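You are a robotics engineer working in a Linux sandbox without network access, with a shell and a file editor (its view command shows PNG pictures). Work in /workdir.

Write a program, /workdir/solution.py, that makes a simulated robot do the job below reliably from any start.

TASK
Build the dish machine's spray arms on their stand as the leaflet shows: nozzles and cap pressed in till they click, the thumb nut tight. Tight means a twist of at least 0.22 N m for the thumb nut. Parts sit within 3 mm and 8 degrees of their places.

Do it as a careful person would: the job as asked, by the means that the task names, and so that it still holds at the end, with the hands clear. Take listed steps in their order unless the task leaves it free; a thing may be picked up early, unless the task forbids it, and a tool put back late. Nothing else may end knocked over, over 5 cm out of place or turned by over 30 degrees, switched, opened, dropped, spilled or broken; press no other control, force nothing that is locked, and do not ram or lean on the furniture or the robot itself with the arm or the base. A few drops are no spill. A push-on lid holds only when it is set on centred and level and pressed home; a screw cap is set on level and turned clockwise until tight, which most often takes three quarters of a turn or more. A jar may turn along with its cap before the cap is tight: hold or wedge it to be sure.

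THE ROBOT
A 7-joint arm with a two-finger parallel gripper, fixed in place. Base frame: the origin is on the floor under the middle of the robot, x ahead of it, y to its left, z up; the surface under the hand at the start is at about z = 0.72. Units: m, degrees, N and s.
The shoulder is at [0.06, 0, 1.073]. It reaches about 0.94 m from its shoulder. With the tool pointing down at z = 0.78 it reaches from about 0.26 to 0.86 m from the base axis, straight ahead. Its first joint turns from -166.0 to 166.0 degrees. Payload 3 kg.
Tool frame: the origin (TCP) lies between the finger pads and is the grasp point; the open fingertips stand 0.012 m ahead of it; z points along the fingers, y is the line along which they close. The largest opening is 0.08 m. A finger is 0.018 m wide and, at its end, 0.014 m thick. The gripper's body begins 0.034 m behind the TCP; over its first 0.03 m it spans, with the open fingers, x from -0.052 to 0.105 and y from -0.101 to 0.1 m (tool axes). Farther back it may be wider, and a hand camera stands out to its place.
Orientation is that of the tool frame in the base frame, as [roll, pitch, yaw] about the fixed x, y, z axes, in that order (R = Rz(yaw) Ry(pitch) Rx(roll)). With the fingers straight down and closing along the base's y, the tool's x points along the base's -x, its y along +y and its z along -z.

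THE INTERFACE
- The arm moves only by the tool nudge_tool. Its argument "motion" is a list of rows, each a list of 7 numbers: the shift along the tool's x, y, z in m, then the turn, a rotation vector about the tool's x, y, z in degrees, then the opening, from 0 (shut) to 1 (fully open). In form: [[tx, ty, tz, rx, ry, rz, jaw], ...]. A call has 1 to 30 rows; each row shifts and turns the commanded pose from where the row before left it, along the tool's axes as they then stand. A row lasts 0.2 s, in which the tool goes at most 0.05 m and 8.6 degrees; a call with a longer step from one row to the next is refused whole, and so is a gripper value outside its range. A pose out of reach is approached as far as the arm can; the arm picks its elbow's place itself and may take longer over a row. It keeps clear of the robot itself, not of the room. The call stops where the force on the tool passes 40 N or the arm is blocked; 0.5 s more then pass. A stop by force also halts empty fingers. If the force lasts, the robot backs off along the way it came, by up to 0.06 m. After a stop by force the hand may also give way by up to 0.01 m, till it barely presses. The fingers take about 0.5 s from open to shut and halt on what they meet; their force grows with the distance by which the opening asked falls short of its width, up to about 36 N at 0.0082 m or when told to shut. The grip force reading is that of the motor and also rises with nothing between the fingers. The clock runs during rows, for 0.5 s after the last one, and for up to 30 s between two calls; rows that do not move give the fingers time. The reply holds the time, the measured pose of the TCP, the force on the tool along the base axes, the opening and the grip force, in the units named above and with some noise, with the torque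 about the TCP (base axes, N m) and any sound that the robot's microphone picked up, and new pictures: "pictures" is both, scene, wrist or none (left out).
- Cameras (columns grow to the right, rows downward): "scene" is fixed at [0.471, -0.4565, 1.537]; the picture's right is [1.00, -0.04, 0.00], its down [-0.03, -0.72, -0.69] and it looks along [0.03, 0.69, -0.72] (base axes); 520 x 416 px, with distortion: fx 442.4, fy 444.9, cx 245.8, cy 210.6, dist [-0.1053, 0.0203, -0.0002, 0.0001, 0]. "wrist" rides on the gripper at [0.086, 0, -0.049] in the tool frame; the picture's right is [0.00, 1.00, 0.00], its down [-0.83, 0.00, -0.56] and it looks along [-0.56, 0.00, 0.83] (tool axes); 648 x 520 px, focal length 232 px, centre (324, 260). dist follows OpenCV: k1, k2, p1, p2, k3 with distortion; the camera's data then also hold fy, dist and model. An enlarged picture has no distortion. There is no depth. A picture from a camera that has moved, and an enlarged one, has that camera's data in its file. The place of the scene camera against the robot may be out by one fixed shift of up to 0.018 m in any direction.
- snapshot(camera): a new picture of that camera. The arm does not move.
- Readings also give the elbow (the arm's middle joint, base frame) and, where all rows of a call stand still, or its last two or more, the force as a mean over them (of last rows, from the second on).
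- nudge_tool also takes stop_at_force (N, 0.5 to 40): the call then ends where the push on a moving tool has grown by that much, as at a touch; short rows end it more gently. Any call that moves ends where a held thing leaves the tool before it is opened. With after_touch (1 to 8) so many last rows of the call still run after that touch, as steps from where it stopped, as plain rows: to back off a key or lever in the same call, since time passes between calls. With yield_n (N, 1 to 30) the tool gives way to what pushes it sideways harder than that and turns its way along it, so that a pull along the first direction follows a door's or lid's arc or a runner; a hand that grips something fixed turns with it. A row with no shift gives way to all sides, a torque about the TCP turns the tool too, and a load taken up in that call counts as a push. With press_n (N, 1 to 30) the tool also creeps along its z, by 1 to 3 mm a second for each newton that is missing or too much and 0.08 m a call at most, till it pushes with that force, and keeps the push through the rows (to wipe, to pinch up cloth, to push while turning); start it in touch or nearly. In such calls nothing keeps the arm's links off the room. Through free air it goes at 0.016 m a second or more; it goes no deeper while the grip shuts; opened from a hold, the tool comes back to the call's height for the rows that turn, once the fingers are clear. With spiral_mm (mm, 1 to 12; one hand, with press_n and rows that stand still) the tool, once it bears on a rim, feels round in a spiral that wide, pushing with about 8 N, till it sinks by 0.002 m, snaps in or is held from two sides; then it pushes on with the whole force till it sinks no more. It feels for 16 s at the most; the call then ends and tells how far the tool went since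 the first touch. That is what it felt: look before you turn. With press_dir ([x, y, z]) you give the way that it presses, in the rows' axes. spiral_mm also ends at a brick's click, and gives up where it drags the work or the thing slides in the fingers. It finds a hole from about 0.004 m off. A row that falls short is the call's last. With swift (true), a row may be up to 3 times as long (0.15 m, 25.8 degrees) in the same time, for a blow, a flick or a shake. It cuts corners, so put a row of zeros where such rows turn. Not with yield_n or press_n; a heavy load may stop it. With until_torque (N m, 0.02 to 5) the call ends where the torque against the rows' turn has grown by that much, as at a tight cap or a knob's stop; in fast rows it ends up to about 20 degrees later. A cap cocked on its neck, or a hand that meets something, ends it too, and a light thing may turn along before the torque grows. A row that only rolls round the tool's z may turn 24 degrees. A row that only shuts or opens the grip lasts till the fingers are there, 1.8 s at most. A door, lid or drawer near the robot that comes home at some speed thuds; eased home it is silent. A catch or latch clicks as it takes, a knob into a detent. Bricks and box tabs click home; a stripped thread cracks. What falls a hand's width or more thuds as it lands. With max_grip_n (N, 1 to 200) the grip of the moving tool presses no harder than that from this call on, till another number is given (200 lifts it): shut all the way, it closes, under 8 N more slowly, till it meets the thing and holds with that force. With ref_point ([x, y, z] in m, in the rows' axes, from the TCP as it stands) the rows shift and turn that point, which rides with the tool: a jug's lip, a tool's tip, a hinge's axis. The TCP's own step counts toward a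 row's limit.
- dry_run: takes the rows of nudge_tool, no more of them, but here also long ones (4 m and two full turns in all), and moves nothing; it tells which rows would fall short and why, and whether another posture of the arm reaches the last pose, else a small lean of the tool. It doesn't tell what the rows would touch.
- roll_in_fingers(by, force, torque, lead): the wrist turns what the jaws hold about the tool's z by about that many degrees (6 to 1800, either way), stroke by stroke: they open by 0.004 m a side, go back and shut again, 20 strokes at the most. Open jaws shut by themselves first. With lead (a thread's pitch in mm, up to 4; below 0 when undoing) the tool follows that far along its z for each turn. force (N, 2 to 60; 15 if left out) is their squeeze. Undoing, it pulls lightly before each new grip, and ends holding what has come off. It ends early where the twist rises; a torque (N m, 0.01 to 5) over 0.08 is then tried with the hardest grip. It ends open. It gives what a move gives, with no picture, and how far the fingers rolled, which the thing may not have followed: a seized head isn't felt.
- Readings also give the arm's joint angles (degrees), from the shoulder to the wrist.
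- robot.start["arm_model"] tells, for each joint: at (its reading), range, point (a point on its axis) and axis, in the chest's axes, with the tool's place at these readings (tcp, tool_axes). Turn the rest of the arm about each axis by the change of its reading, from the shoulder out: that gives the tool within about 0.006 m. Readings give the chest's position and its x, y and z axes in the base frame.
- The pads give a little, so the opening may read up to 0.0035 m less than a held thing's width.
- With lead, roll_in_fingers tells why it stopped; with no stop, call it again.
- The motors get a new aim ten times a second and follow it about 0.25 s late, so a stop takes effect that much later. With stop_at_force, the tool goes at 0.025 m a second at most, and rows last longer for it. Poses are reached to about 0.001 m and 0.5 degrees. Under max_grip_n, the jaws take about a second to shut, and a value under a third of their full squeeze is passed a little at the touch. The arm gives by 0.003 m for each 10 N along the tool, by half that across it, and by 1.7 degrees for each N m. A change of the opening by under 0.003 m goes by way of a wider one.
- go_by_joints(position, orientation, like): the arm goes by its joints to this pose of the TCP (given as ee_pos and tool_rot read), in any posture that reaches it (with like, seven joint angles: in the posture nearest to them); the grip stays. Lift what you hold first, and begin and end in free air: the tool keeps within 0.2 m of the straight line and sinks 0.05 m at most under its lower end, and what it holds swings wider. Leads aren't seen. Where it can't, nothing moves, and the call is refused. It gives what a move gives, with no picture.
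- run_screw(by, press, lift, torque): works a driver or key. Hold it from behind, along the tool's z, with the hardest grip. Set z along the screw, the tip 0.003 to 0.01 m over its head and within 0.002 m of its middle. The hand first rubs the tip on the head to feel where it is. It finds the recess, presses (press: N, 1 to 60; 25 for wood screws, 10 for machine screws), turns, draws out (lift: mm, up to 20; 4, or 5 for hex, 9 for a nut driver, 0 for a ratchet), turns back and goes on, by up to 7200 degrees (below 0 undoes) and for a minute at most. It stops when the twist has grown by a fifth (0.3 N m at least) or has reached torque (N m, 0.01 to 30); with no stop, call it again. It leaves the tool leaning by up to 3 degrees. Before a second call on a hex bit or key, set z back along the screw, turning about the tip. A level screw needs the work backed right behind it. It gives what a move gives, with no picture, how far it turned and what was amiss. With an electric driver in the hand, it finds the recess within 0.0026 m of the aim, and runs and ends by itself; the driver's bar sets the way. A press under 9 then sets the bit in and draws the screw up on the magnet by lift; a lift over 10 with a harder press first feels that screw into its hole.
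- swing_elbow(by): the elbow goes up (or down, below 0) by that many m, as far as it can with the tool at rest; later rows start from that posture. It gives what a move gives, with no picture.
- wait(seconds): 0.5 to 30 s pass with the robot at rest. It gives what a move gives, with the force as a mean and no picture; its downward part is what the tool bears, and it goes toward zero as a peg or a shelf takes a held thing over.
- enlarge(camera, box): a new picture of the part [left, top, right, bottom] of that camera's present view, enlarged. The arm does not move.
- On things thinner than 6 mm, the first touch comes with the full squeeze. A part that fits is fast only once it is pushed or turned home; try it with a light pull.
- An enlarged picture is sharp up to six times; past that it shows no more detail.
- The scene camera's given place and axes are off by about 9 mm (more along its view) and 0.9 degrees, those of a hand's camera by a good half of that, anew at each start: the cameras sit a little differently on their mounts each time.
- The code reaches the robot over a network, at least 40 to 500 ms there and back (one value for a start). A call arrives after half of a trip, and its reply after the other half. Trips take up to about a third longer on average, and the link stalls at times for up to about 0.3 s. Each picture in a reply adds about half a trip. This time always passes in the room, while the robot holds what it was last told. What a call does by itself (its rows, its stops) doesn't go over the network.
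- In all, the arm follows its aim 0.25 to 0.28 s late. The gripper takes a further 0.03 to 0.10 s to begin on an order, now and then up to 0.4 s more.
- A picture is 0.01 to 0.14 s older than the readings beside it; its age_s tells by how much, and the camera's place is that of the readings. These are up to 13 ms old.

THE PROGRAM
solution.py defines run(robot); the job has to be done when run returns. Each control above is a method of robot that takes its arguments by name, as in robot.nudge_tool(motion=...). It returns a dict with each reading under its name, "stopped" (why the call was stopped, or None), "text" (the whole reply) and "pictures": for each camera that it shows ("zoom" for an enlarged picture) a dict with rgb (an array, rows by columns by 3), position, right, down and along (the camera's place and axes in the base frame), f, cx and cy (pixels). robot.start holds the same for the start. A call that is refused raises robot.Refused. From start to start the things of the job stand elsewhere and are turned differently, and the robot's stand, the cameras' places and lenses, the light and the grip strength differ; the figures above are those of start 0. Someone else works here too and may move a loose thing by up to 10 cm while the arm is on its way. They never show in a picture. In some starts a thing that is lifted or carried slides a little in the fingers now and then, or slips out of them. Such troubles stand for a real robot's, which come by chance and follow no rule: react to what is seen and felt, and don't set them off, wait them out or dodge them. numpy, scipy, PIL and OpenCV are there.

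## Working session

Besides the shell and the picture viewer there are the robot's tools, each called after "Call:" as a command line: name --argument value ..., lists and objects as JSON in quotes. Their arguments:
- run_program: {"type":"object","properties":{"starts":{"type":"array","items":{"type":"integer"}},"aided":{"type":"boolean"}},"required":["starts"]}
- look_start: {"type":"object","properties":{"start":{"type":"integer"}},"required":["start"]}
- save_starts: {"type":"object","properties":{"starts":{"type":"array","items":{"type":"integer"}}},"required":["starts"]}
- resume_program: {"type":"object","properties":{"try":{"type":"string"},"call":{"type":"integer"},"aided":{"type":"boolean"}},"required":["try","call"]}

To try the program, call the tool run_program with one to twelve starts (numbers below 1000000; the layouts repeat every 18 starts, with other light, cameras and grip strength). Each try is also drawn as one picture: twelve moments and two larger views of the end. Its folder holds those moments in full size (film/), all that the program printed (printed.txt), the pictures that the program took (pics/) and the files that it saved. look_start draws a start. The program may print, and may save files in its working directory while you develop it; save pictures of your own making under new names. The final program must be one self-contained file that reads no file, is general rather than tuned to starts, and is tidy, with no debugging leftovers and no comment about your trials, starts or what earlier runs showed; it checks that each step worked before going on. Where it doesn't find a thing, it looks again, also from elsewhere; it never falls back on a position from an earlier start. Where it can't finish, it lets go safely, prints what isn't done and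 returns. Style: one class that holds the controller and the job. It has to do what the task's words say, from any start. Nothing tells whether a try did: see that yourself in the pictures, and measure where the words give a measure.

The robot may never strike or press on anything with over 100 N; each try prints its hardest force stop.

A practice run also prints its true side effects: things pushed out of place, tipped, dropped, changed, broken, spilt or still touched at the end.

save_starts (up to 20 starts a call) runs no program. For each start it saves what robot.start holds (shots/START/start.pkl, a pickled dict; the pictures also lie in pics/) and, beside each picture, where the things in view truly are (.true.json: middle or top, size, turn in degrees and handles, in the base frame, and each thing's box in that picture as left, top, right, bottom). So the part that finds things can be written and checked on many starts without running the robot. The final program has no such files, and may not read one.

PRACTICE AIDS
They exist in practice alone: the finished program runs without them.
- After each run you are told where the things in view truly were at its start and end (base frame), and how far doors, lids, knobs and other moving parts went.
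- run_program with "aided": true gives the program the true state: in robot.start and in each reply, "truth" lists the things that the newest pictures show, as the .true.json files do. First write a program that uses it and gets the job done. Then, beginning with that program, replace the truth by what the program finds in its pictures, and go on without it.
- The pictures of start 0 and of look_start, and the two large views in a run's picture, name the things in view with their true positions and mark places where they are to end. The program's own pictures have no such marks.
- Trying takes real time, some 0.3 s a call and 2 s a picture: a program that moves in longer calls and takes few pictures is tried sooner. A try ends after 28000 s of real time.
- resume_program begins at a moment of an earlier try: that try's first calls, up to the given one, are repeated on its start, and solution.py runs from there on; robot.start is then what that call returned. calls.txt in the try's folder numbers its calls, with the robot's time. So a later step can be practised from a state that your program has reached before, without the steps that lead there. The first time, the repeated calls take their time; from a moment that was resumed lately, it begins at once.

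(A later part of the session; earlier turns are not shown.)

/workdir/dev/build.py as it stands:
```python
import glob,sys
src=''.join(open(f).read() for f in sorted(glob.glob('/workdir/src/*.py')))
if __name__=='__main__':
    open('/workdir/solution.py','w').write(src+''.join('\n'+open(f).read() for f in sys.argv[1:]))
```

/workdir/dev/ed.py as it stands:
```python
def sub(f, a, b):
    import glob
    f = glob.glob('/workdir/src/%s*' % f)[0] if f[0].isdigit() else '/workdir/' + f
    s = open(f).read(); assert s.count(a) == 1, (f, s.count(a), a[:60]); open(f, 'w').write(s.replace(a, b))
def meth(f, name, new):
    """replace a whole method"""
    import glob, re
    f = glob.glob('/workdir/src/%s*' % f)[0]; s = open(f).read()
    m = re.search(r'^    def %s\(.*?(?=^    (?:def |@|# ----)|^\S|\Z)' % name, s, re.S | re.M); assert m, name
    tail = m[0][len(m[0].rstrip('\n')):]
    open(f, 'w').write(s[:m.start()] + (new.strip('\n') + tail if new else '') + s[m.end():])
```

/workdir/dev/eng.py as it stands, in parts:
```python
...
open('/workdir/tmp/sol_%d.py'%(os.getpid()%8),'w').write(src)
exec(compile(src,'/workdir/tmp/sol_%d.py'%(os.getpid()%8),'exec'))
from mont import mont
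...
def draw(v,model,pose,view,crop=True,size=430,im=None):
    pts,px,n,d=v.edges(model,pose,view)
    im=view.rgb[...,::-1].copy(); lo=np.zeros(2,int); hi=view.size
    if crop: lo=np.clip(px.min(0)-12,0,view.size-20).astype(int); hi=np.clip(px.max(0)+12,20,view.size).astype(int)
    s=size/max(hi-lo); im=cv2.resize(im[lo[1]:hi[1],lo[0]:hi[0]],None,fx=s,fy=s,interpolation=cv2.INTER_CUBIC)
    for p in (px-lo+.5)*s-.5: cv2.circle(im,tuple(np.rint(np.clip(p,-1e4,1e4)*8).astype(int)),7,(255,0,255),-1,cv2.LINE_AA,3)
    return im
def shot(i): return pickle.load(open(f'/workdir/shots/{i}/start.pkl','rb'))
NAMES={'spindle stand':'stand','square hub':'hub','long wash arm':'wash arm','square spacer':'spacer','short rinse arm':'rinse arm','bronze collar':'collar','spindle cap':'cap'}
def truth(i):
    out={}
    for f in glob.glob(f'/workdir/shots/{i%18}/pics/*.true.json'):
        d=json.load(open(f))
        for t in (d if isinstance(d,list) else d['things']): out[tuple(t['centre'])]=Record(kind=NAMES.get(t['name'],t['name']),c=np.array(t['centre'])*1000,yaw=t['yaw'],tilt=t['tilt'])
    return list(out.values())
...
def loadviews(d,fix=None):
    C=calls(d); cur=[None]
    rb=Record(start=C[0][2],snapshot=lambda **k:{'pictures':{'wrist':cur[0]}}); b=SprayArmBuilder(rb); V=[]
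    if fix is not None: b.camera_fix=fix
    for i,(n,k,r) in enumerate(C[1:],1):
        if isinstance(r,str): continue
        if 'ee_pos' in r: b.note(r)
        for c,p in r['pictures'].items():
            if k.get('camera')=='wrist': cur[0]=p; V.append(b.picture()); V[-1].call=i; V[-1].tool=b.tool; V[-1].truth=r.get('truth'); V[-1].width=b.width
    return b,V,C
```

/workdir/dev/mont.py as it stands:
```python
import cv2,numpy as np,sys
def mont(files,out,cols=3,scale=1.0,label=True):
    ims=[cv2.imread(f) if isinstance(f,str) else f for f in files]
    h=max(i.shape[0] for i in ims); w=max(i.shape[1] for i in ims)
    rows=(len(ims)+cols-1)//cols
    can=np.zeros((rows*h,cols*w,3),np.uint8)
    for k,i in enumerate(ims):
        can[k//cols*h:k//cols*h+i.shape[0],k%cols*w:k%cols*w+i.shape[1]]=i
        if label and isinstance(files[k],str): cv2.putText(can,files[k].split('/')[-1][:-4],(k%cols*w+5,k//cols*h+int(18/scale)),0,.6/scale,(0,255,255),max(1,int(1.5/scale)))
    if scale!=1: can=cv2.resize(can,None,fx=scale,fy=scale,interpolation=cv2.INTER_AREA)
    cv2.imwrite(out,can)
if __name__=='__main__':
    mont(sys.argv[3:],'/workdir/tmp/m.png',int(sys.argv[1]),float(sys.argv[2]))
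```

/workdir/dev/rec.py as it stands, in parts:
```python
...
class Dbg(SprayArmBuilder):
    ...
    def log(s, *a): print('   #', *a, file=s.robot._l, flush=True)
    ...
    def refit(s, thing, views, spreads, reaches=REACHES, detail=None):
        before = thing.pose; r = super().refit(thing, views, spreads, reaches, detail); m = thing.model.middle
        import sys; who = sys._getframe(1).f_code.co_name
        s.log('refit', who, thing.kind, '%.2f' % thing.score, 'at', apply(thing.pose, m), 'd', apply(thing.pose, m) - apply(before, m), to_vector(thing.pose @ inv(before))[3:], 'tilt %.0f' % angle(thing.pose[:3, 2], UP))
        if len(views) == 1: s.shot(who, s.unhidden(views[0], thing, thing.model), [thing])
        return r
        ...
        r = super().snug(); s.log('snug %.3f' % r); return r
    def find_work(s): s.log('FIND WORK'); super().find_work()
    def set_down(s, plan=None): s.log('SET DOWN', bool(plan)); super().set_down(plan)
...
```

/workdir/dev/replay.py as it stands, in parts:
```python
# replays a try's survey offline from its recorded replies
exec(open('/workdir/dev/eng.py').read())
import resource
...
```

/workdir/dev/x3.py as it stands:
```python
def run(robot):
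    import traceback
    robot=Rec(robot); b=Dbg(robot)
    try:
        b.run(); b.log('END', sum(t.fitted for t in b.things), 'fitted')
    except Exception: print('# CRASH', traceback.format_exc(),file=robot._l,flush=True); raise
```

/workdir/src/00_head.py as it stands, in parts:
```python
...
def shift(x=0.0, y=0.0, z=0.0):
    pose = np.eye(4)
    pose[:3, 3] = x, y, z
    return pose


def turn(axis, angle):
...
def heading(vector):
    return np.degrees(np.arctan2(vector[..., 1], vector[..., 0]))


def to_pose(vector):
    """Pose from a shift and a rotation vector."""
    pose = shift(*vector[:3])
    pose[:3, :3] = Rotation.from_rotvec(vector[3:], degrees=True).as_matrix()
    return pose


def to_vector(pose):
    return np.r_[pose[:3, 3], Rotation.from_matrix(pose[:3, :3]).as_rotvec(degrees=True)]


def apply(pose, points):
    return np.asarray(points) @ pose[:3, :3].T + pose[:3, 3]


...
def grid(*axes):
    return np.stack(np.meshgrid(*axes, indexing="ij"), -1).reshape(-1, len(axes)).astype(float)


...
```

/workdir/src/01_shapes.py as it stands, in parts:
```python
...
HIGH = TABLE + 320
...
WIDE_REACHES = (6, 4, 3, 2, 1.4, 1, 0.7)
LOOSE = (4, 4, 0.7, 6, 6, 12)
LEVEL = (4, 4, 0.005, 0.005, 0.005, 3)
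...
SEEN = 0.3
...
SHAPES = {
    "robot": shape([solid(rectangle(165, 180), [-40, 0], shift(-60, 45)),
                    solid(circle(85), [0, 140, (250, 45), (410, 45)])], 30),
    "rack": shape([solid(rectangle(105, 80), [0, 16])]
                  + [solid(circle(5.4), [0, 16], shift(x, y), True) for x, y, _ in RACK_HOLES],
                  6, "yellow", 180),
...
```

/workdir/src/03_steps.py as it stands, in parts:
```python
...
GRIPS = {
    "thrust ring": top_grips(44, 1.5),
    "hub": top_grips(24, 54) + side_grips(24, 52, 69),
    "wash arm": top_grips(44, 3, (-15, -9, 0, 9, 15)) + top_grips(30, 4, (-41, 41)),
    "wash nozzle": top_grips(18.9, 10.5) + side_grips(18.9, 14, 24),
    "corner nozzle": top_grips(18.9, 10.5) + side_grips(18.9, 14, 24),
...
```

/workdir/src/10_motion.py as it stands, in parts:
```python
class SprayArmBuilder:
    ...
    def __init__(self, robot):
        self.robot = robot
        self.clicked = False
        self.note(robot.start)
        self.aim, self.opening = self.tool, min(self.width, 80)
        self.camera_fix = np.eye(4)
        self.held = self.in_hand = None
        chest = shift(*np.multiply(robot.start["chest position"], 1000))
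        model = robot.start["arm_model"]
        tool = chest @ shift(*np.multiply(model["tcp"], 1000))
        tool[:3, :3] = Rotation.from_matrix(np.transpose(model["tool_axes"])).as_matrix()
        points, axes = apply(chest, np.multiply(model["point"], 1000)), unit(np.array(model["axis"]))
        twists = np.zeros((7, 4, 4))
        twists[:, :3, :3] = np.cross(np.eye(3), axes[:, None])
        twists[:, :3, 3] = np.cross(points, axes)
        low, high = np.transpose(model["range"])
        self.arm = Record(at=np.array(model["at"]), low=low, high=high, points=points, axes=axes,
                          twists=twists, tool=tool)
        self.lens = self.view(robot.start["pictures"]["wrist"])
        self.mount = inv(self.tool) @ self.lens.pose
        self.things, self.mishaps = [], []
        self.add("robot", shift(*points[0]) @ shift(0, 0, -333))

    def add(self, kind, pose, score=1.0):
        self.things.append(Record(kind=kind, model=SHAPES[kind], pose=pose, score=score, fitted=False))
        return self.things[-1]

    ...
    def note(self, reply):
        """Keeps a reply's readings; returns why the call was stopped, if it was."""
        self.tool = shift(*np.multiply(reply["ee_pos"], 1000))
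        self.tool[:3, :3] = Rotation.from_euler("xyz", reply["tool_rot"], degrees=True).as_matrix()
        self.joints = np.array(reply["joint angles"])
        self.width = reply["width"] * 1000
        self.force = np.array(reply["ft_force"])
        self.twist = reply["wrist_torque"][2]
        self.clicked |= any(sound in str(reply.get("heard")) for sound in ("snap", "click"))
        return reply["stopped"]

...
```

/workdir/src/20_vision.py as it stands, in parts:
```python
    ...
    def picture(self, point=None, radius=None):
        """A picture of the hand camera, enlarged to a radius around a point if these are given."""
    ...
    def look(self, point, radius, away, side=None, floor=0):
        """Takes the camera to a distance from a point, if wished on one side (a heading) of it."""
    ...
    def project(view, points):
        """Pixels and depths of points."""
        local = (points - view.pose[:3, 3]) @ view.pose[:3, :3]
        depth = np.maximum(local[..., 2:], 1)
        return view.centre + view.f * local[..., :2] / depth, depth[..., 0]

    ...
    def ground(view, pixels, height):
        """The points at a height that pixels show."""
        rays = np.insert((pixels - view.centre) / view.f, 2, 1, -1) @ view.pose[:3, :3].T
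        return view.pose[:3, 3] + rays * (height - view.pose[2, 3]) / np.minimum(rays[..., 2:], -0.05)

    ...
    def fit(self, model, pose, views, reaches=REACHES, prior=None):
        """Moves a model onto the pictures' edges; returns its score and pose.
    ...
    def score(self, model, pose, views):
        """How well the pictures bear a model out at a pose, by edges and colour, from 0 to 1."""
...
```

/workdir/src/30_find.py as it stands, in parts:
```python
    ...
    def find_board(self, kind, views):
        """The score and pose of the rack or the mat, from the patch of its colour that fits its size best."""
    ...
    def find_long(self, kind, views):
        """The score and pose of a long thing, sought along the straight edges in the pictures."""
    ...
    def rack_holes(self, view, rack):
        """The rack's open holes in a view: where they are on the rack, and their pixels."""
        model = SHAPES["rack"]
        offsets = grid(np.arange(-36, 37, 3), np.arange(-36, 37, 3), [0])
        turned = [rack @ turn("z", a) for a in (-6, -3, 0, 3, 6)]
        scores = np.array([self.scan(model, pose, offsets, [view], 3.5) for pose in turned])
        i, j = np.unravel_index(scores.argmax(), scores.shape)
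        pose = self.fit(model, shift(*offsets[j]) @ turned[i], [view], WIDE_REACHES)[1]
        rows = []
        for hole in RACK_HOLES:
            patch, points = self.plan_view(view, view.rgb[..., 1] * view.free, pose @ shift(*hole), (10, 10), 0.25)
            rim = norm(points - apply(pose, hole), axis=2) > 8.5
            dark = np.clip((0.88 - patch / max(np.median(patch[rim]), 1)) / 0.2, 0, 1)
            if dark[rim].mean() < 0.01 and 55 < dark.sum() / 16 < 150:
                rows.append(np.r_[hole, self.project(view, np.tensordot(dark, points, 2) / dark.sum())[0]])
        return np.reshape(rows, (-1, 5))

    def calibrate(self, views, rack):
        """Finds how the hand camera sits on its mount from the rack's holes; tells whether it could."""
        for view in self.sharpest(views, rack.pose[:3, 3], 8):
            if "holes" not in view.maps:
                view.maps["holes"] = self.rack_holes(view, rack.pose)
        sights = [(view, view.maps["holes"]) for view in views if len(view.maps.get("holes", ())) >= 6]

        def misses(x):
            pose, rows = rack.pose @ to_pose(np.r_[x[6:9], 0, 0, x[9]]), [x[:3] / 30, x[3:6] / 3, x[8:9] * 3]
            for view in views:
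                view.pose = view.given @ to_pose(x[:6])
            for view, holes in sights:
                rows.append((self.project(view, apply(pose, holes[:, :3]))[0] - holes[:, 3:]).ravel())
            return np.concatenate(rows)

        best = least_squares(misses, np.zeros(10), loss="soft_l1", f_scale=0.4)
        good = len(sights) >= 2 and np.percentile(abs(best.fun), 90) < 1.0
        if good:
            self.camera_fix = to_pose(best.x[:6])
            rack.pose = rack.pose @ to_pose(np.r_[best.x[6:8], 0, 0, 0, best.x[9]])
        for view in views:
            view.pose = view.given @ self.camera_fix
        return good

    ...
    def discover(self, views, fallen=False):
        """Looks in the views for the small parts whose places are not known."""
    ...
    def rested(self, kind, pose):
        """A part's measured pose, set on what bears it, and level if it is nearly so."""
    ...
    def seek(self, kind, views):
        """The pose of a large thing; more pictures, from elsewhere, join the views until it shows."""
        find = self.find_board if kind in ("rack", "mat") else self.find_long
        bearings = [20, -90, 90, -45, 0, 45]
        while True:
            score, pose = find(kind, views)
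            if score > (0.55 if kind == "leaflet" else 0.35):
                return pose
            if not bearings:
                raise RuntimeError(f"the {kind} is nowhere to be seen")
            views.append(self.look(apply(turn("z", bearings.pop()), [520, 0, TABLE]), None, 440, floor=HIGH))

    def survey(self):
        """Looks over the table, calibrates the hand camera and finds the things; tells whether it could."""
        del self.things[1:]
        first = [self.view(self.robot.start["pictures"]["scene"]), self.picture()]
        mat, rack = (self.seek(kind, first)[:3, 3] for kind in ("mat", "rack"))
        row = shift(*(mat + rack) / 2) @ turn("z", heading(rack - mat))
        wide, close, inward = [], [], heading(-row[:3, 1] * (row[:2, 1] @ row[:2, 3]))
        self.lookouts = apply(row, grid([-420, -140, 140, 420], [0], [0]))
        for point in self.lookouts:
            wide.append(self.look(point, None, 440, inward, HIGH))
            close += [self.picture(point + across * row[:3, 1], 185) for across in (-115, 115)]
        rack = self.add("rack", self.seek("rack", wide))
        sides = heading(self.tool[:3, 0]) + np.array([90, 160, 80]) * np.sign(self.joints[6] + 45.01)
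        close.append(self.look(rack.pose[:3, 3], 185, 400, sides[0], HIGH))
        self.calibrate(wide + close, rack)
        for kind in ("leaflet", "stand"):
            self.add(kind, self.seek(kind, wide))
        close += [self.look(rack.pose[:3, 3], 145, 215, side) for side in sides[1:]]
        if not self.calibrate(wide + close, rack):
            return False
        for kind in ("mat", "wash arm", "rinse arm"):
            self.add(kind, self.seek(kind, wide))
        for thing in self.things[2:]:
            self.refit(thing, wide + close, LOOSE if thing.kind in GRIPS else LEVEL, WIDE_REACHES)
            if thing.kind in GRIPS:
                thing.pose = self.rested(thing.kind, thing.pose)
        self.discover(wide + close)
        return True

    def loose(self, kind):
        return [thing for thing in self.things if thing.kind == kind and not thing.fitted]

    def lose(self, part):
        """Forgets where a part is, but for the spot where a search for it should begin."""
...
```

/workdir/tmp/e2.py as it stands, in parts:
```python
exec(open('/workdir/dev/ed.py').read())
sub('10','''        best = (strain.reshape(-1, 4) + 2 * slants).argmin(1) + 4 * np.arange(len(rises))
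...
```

View /workdir/tmp/m.png

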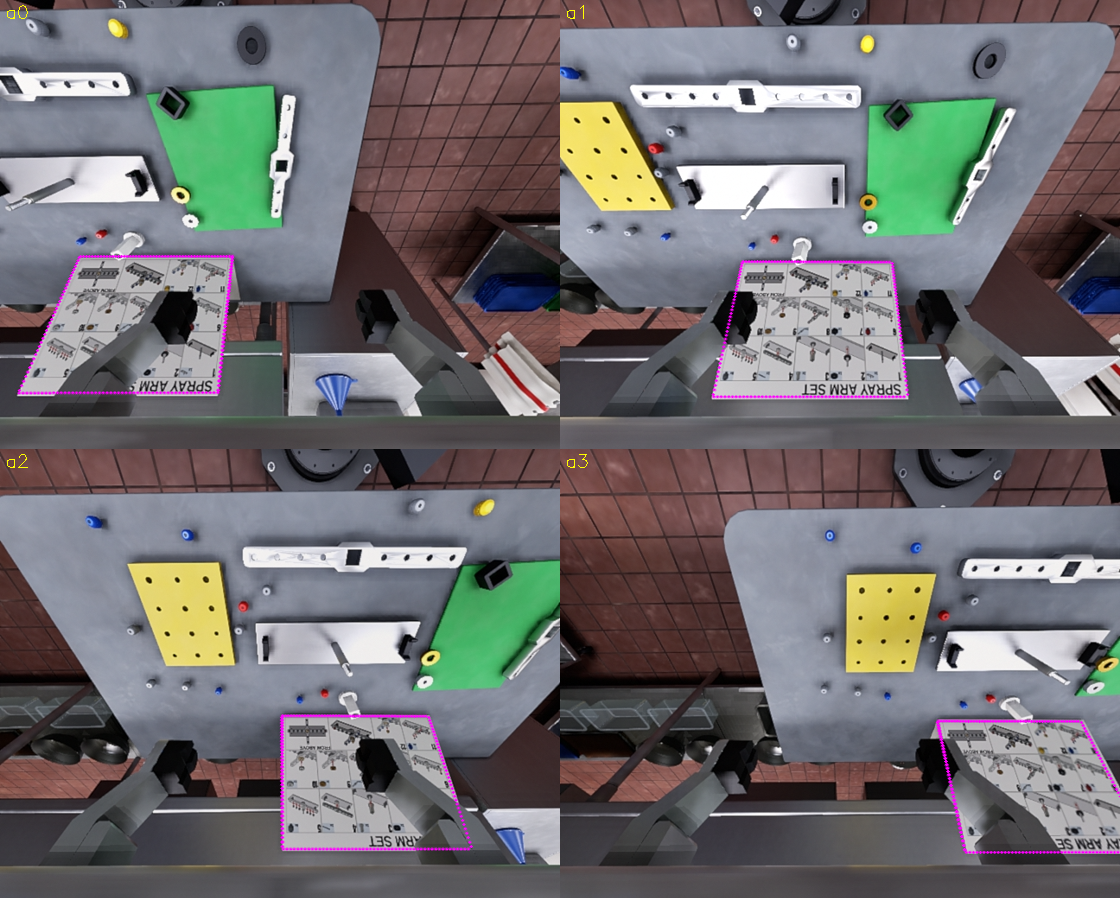

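```bash
cd /workdir && cat > tmp/a.py <<'E'
exec(open('/workdir/dev/eng.py').read().replace("exec(compile(src,","src=src.replace('        return max(fits, key=lambda f: f[0], default=(0.0, None))','        return fits'); exec(compile(src,"))
for d in sys.argv[1:]:
    C0=calls
    b,V,C=loadviews(d); V=V[:14]; del C; W=[v for v in V if v.f<300][1:5]
    rack=b.add('rack',b.find_board('rack',W)[1]); b.calibrate(V[1:14],rack); out=[]
    for kind in ('leaflet','stand','wash arm','rinse arm'):
        F=sorted(b.find_long(kind,W),key=lambda f:-f[0]); o=[f[0] for f in F if norm((f[1]-F[0][1])[:3,3])>15]
        tr=[norm(t.c[:2]-apply(F[0][1],SHAPES[kind].middle)[:2]) for t in truth(int(d.split('start')[1])) if t.kind==kind]
        out.append('%s %.2f/%.2f e%.0f'%(kind[:5],F[0][0],max(o,default=0),max(tr,default=-1)))
    print(d,' | '.join(out),flush=True)
E
python3 tmp/a.py 020_start{37,38,39,40,41,43} & python3 tmp/a.py 020_start{44,46,48,49,52,53}; wait
```

```text
020_start37 leafl 0.69/0.30 e-1 | stand 0.59/0.31 e0 | wash  0.75/0.34 e1 | rinse 0.75/0.00 e1
020_start44 leafl 0.67/0.27 e-1 | stand 0.57/0.06 e1 | wash  0.72/0.29 e0 | rinse 0.70/0.00 e1
020_start38 leafl 0.72/0.29 e-1 | stand 0.62/0.06 e1 | wash  0.78/0.44 e1 | rinse 0.69/0.00 e1
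020_start46 leafl 0.65/0.36 e-1 | stand 0.54/0.11 e1 | wash  0.70/0.00 e1 | rinse 0.66/0.00 e1
020_start39 leafl 0.71/0.00 e-1 | stand 0.58/0.01 e0 | wash  0.69/0.00 e2 | rinse 0.74/0.00 e1
020_start48 leafl 0.68/0.34 e-1 | stand 0.59/0.17 e0 | wash  0.74/0.34 e1 | rinse 0.68/0.00 e0
020_start40 leafl 0.72/0.24 e-1 | stand 0.44/0.39 e1 | wash  0.53/0.00 e3 | rinse 0.69/0.33 e5
020_start49 leafl 0.68/0.00 e-1 | stand 0.59/0.05 e1 | wash  0.73/0.32 e1 | rinse 0.63/0.00 e1
020_start41 leafl 0.66/0.31 e-1 | stand 0.58/0.06 e1 | wash  0.68/0.00 e0 | rinse 0.67/0.00 e1
020_start52 leafl 0.71/0.28 e-1 | stand 0.65/0.06 e1 | wash  0.71/0.00 e1 | rinse 0.77/0.00 e1
020_start43 leafl 0.50/0.00 e-1 | stand 0.41/0.00 e1 | wash  0.34/0.00 e2 | rinse 0.53/0.00 e1
020_start53 leafl 0.72/0.35 e-1 | stand 0.59/0.03 e0 | wash  0.76/0.35 e0 | rinse 0.73/0.00 e1
```

```bash
cd /workdir && cat > tmp/a.py <<'E'
exec(open('/workdir/dev/eng.py').read())
for d in ('020_start40','020_start37','020_start43'):
    b,V,C=loadviews(d); W=[v for v in V if v.f<300][1:5]
    rack=b.add('rack',b.find_board('rack',W)[1]); print(d,b.calibrate(V[1:14],rack),to_vector(b.camera_fix),[(i,len(v.maps['holes'])) for i,v in enumerate(V) if 'holes' in v.maps])
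    if '43' not in d: print(b.calibrate(V[1:16],rack),to_vector(b.camera_fix),[(i,len(v.maps['holes'])) for i,v in enumerate(V) if 'holes' in v.maps])
s,p=b.find_long('wash arm',W); m=SHAPES['wash arm']
for i,v in enumerate(W):
    q=b.fit(m,p,[v],WIDE_REACHES,(p,np.eye(3),LEVEL)); print(b.score(m,p,[v]),q[0],(q[1]-p)[:3,3])
cv2.imwrite('tmp/m.png',draw(b,SHAPES['rack'],rack.pose,V[13],False,560))
E
python3 tmp/a.py
```

```text
020_start40 False [0. 0. 0. 0. 0. 0.] [(8, 11), (12, 9), (13, 12)]
False [0. 0. 0. 0. 0. 0.] [(8, 11), (12, 9), (13, 12), (14, 12), (15, 12)]
020_start37 True [ 0.22  0.06 -2.02 -0.13  0.1   0.48] [(9, 6), (12, 9), (13, 12)]
True [ 0.79  0.59 -2.16 -0.07  0.01  0.46] [(9, 6), (12, 9), (13, 12), (14, 12), (15, 12)]
020_start43 True [ 0.23  1.42 -0.03  0.11 -0.06 -0.03] [(9, 5), (12, 9), (13, 12)]
0.1224298797127317 0.27065351519650477 [-2.99 -1.64  0.  ]
0.17228461429147057 0.7186107993675165 [2.19 2.47 0.  ]
0.7582548992856855 0.7599363982792365 [-0.11  0.15  0.  ]
0.1314459088716177 0.7849317831846077 [-2.45 -2.33 -0.  ]
```

```bash
cd /workdir && cat > tmp/a.py <<'E'
exec(open('/workdir/dev/eng.py').read().replace("exec(compile(src,","src=src.replace('        good = len(sights)','        self.dbg = best, sights\\n        good = len(sights)'); exec(compile(src,"))
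for d in ('020_start40',):
    b,V,C=loadviews(d); print(len(V))
    for U in (V[1:16],V[17:32]):
        del b.things[1:]; b.camera_fix=np.eye(4)
        W=[v for v in U if v.f<300]
        rack=b.add('rack',b.find_board('rack',W)[1]); print(b.calibrate(U,rack),b.dbg[0].x,rack.pose[:3,3]); k=7
        for v,h in b.dbg[1]:
            r=b.dbg[0].fun[k:k+2*len(h)].reshape(-1,2); k+=2*len(h); print(v.call,len(h),round(v.f),r.mean(0),r.std(0))
for i in (15,16,17,19,20,21,22,23,24,25,26,27,28,29,30):
    n,k,r=C[i]
    if r['pictures']: p=list(r['pictures'].values())[0]; print(i,n,np.array(p['position'])*1000,p.get('age_s'))
    else: print(i,n,np.array(r['ee_pos'])*1000,r['tool_rot'],np.rint(r['joint angles']))
E
python3 tmp/a.py
```

```text
32
False [-2.69 23.68 -2.55  6.58  2.72 -9.1   1.34 -0.   -0.    9.36] [615.5 195.5 720. ]
15 11 510 [ 3.47 -0.22] [2.98 1.75]
21 9 692 [ 0.15 -7.83] [3.38 5.22]
24 12 547 [-3.9  30.05] [1.94 0.85]
27 12 375 [6.06 1.11] [3.42 3.26]
30 12 375 [-2.35  1.02] [3.55 2.17]
True [-2.49  0.26 -5.73 -0.13  0.39 -0.06 -0.7   3.09 -0.   -0.02] [613.57 196.44 720.  ]
45 10 510 [0.05 0.15] [0.05 0.05]
51 9 691 [-0.02  0.3 ] [0.05 0.05]
54 12 546 [-0.03 -0.65] [0.05 0.06]
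57 12 386 [-0.24  0.04] [0.08 0.13]
60 12 386 [ 0.27 -0.03] [0.14 0.05]
15 enlarge [ 387.3  229.5 1133.6] 0.04
16 enlarge [ 387.3  229.5 1133.6] 0.018
17 go_by_joints [ 647.5   93.6 1084.3] [179.8, 0.0, -134.9] [  9.   8.  -0. 107.   0.  66. -36.]
19 snapshot [ 586.3   32.8 1133.7] 0.035
20 enlarge [ 586.3   32.8 1133.7] 0.023
21 enlarge [ 586.3   32.8 1133.7] 0.047
22 go_by_joints [ 651.6  159.8 1046.8] [-180.0, -0.1, -44.9] [  12.   12.    3.  106.   -1.   62. -119.]
23 nudge_tool [ 651.6  159.8 1046.9] [180.0, -0.1, -45.1] [  12.   12.    3.  106.   -1.   62. -119.]
24 enlarge [ 711.5   98.6 1096.3] 0.027
25 go_by_joints [604.3 189.  872.9] [180.0, 0.1, 30.1] [  20.   21.   -0.  122.    0.   37. -191.]
26 nudge_tool [604.6 189.  873.2] [180.0, 0.1, 30.0] [  20.   21.   -0.  122.    0.   37. -191.]
27 enlarge [678.4 232.2 922.4] 0.019
28 go_by_joints [609.2 206.2 873. ] [-179.9, -0.1, -60.0] [ 20.  23.   1. 120.  -1.  38. -99.]
29 nudge_tool [609.2 206.3 872.9] [-179.9, -0.1, -59.9] [ 20.  23.   1. 120.  -1.  38. -99.]
30 enlarge [651.5 131.7 922.2] 0.016
```

```bash
cd /workdir && python3 - <<'E'
exec(open('/workdir/dev/ed.py').read())
sub('30','best = least_squares(misses, np.zeros(10), loss="soft_l1", f_scale=0.4)','best = least_squares(misses, least_squares(misses, np.zeros(10)).x, loss="soft_l1", f_scale=0.4)')
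E
sed -i '/^for i in (15/,$d' tmp/a.py; python3 tmp/a.py
```

```text
32
False [-2.69 23.68 -2.55  6.58  2.72 -9.1   1.34 -0.   -0.    9.36] [615.5 195.5 720. ]
15 11 510 [ 3.47 -0.22] [2.98 1.75]
21 9 692 [ 0.15 -7.83] [3.38 5.22]
24 12 547 [-3.9  30.05] [1.94 0.85]
27 12 375 [6.06 1.11] [3.42 3.26]
30 12 375 [-2.35  1.02] [3.55 2.17]
True [-2.49  0.26 -5.73 -0.13  0.39 -0.06 -0.7   3.09 -0.   -0.02] [613.57 196.44 720.  ]
45 10 510 [0.05 0.15] [0.05 0.05]
51 9 691 [-0.02  0.3 ] [0.05 0.05]
54 12 546 [-0.03 -0.65] [0.05 0.06]
57 12 386 [-0.24  0.04] [0.08 0.13]
60 12 386 [ 0.27 -0.03] [0.14 0.05]
```

```bash
cd /workdir && cat >> tmp/a.py <<'E'
for v in V:
    if len(v.maps.get('holes',()))>3:
        v.pose=v.given@b.camera_fix; h=v.maps['holes']; e=b.ground(v,h[:,3:],736)-apply(rack.pose,h[:,:3]); print(v.call,e.mean(0)@rack.pose[:3,:3],e.std(0),v.centre,C[v.call][1])
ims=[draw(b,SHAPES['rack'],rack.pose,v,False,430) for v in V if v.call in(21,24,27)]
cv2.imwrite('tmp/m.png',np.hstack([i[:340] for i in ims]))
E
python3 tmp/a.py | tail -n +14
```

```text
15 [-0.07  0.17  0.  ] [0.05 0.04 0.  ] [324.8 544.3] {'camera': 'wrist', 'box': [176.0, 12.1, 470.8, 248.7]}
21 [51.77  0.23  0.  ] [0.06 0.04 0.  ] [324.8 277.2] {'camera': 'wrist', 'box': [214.8, 166.8, 432.3, 341.3]}
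24 [0.08 0.46 0.  ] [0.04 0.04 0.  ] [323.4 396.6] {'camera': 'wrist', 'box': [186.5, 91.4, 461.6, 312.2]}
27 [-0.04  0.14  0.  ] [0.07 0.07 0.  ] [323.8 354.3] {'camera': 'wrist', 'box': [123.2, 40.3, 524.4, 362.3]}
30 [0.17 0.03 0.  ] [0.08 0.09 0.  ] [323.2 352.9] {'camera': 'wrist', 'box': [123.8, 41.4, 524.6, 363.0]}
45 [-0.14 -0.    0.  ] [0.07 0.05 0.  ] [314.3 544.7] {'camera': 'wrist', 'box': [180.6, 11.6, 475.8, 248.5]}
51 [-0.21 -0.01  0.  ] [0.06 0.03 0.  ] [332.9 279.1] {'camera': 'wrist', 'box': [212.0, 166.1, 429.7, 340.7]}
54 [-0.03  0.48  0.  ] [0.07 0.06 0.  ] [325.7 396.9] {'camera': 'wrist', 'box': [185.4, 91.1, 460.7, 312.1]}
57 [-0.03 -0.12  0.  ] [0.07 0.08 0.  ] [323.7 354.5] {'camera': 'wrist', 'box': [129.0, 46.5, 518.7, 359.2]}
60 [ 0.13 -0.02  0.  ] [0.05 0.05 0.  ] [322.7 354.4] {'camera': 'wrist', 'box': [129.9, 46.8, 519.1, 359.2]}
```

View /workdir/tmp/m.png

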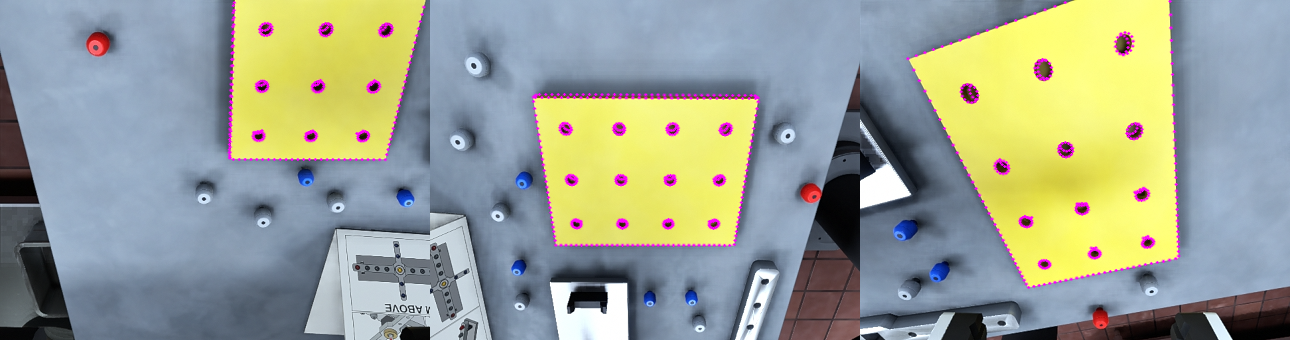

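```bash
cd /workdir && python3 - <<'E'
exec(open('/workdir/dev/ed.py').read())
meth('30','calibrate','''
    def calibrate(self, sights, rack, views):
        """Finds how the hand camera sits on its mount from sights of the rack; tells whether it could."""
        sights = [(view, self.rack_holes(view, rack.pose)) for view in sights]
        sights = [(view, holes) for view, holes in sights if len(holes) >= 5]

        def misses(x):
            pose, rows = rack.pose @ to_pose(np.r_[x[6:9], 0, 0, x[9]]), [x[:3] / 30, x[3:6] / 3, x[8:9] * 3]
            for view, holes in sights:
                view.pose = view.given @ to_pose(x[:6])
                rows.append((self.project(view, apply(pose, holes[:, :3]))[0] - holes[:, 3:]).ravel())
            return np.concatenate(rows)

        best = least_squares(misses, np.zeros(10), loss="soft_l1", f_scale=0.4)
        good = len(sights) >= 3 and np.percentile(abs(best.fun), 80) < 1.0
        if good:
            self.camera_fix = to_pose(best.x[:6])
            rack.pose = rack.pose @ to_pose(np.r_[best.x[6:8], 0, 0, 0, best.x[9]])
        for view in views:
            view.pose = view.given @ self.camera_fix
        return good
''')
sub('30','offsets = grid(np.arange(-36, 37, 3), np.arange(-36, 37, 3), [0])','offsets = grid(range(-24, 25, 3), range(-24, 25, 3), [0])')
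sub('30','if score > (0.55 if kind == "leaflet" else 0.35):','if score > SEEN + 0.025 * len(bearings):')
meth('30','survey','''
    def survey(self):
        """Looks over the table, calibrates the hand camera and finds the things; tells whether it could."""
        del self.things[1:]
        wide = [self.view(self.robot.start["pictures"]["scene"]), self.picture()]
        mat, rack = (self.seek(kind, wide)[:3, 3] for kind in ("mat", "rack"))
        row = shift(*(mat + rack) / 2) @ turn("z", heading(rack - mat))
        wide, close, sights = [], [], []
        self.lookouts = apply(row, grid([-420, -140, 140, 420], [0], [0]))
        for point in self.lookouts:
            wide.append(self.look(point, None, 440, heading(-row[:3, 1] * (row[:2, 1] @ row[:2, 3])), HIGH))
            close += [self.picture(point + across * row[:3, 1], 185) for across in (-115, 115)]
            if norm(point - rack) < 500:
                sights.append(self.picture(rack, 175))
        rack = self.add("rack", self.seek("rack", wide))
        sides = heading(self.tool[:3, 0]) + np.array([90, 160, 80]) * np.sign(self.joints[6] + 45.01)
        sights.append(self.look(rack.pose[:3, 3], 185, 400, sides[0], HIGH))
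        self.calibrate(sights, rack, wide + close + sights)
        for kind in ("leaflet", "stand"):
            self.add(kind, self.seek(kind, wide))
        sights += [self.look(rack.pose[:3, 3], 145, 215, side) for side in sides[1:]]
        views = wide + close + sights
        if not self.calibrate(sights, rack, views):
            return False
        for kind in ("mat", "wash arm", "rinse arm"):
            self.add(kind, self.seek(kind, wide))
        for thing in self.things[2:]:
            self.refit(thing, views, LOOSE if thing.kind in GRIPS else LEVEL, WIDE_REACHES)
            if thing.kind in GRIPS:
                thing.pose = self.rested(thing.kind, thing.pose)
        self.discover(views)
        return True
''')
sub('dev/rec.py','    def find_work(s)','''    def calibrate(s, *a):
        r = super().calibrate(*a); s.log('calibrate', 'OK' if r else 'FAILED', (to_vector(s.camera_fix) * (1, 1, 1, 10, 10, 10))); return r
    def find_work(s)''')
sub('dev/x3.py',"'fitted')","'fitted', __import__('resource').getrusage(0).ru_maxrss // 1024, 'MB')")
E
rm -rf runs/020_*/pics; python3 dev/build.py dev/rec.py dev/x3.py && python3 -c "import solution"
```

```text
(no output)
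```

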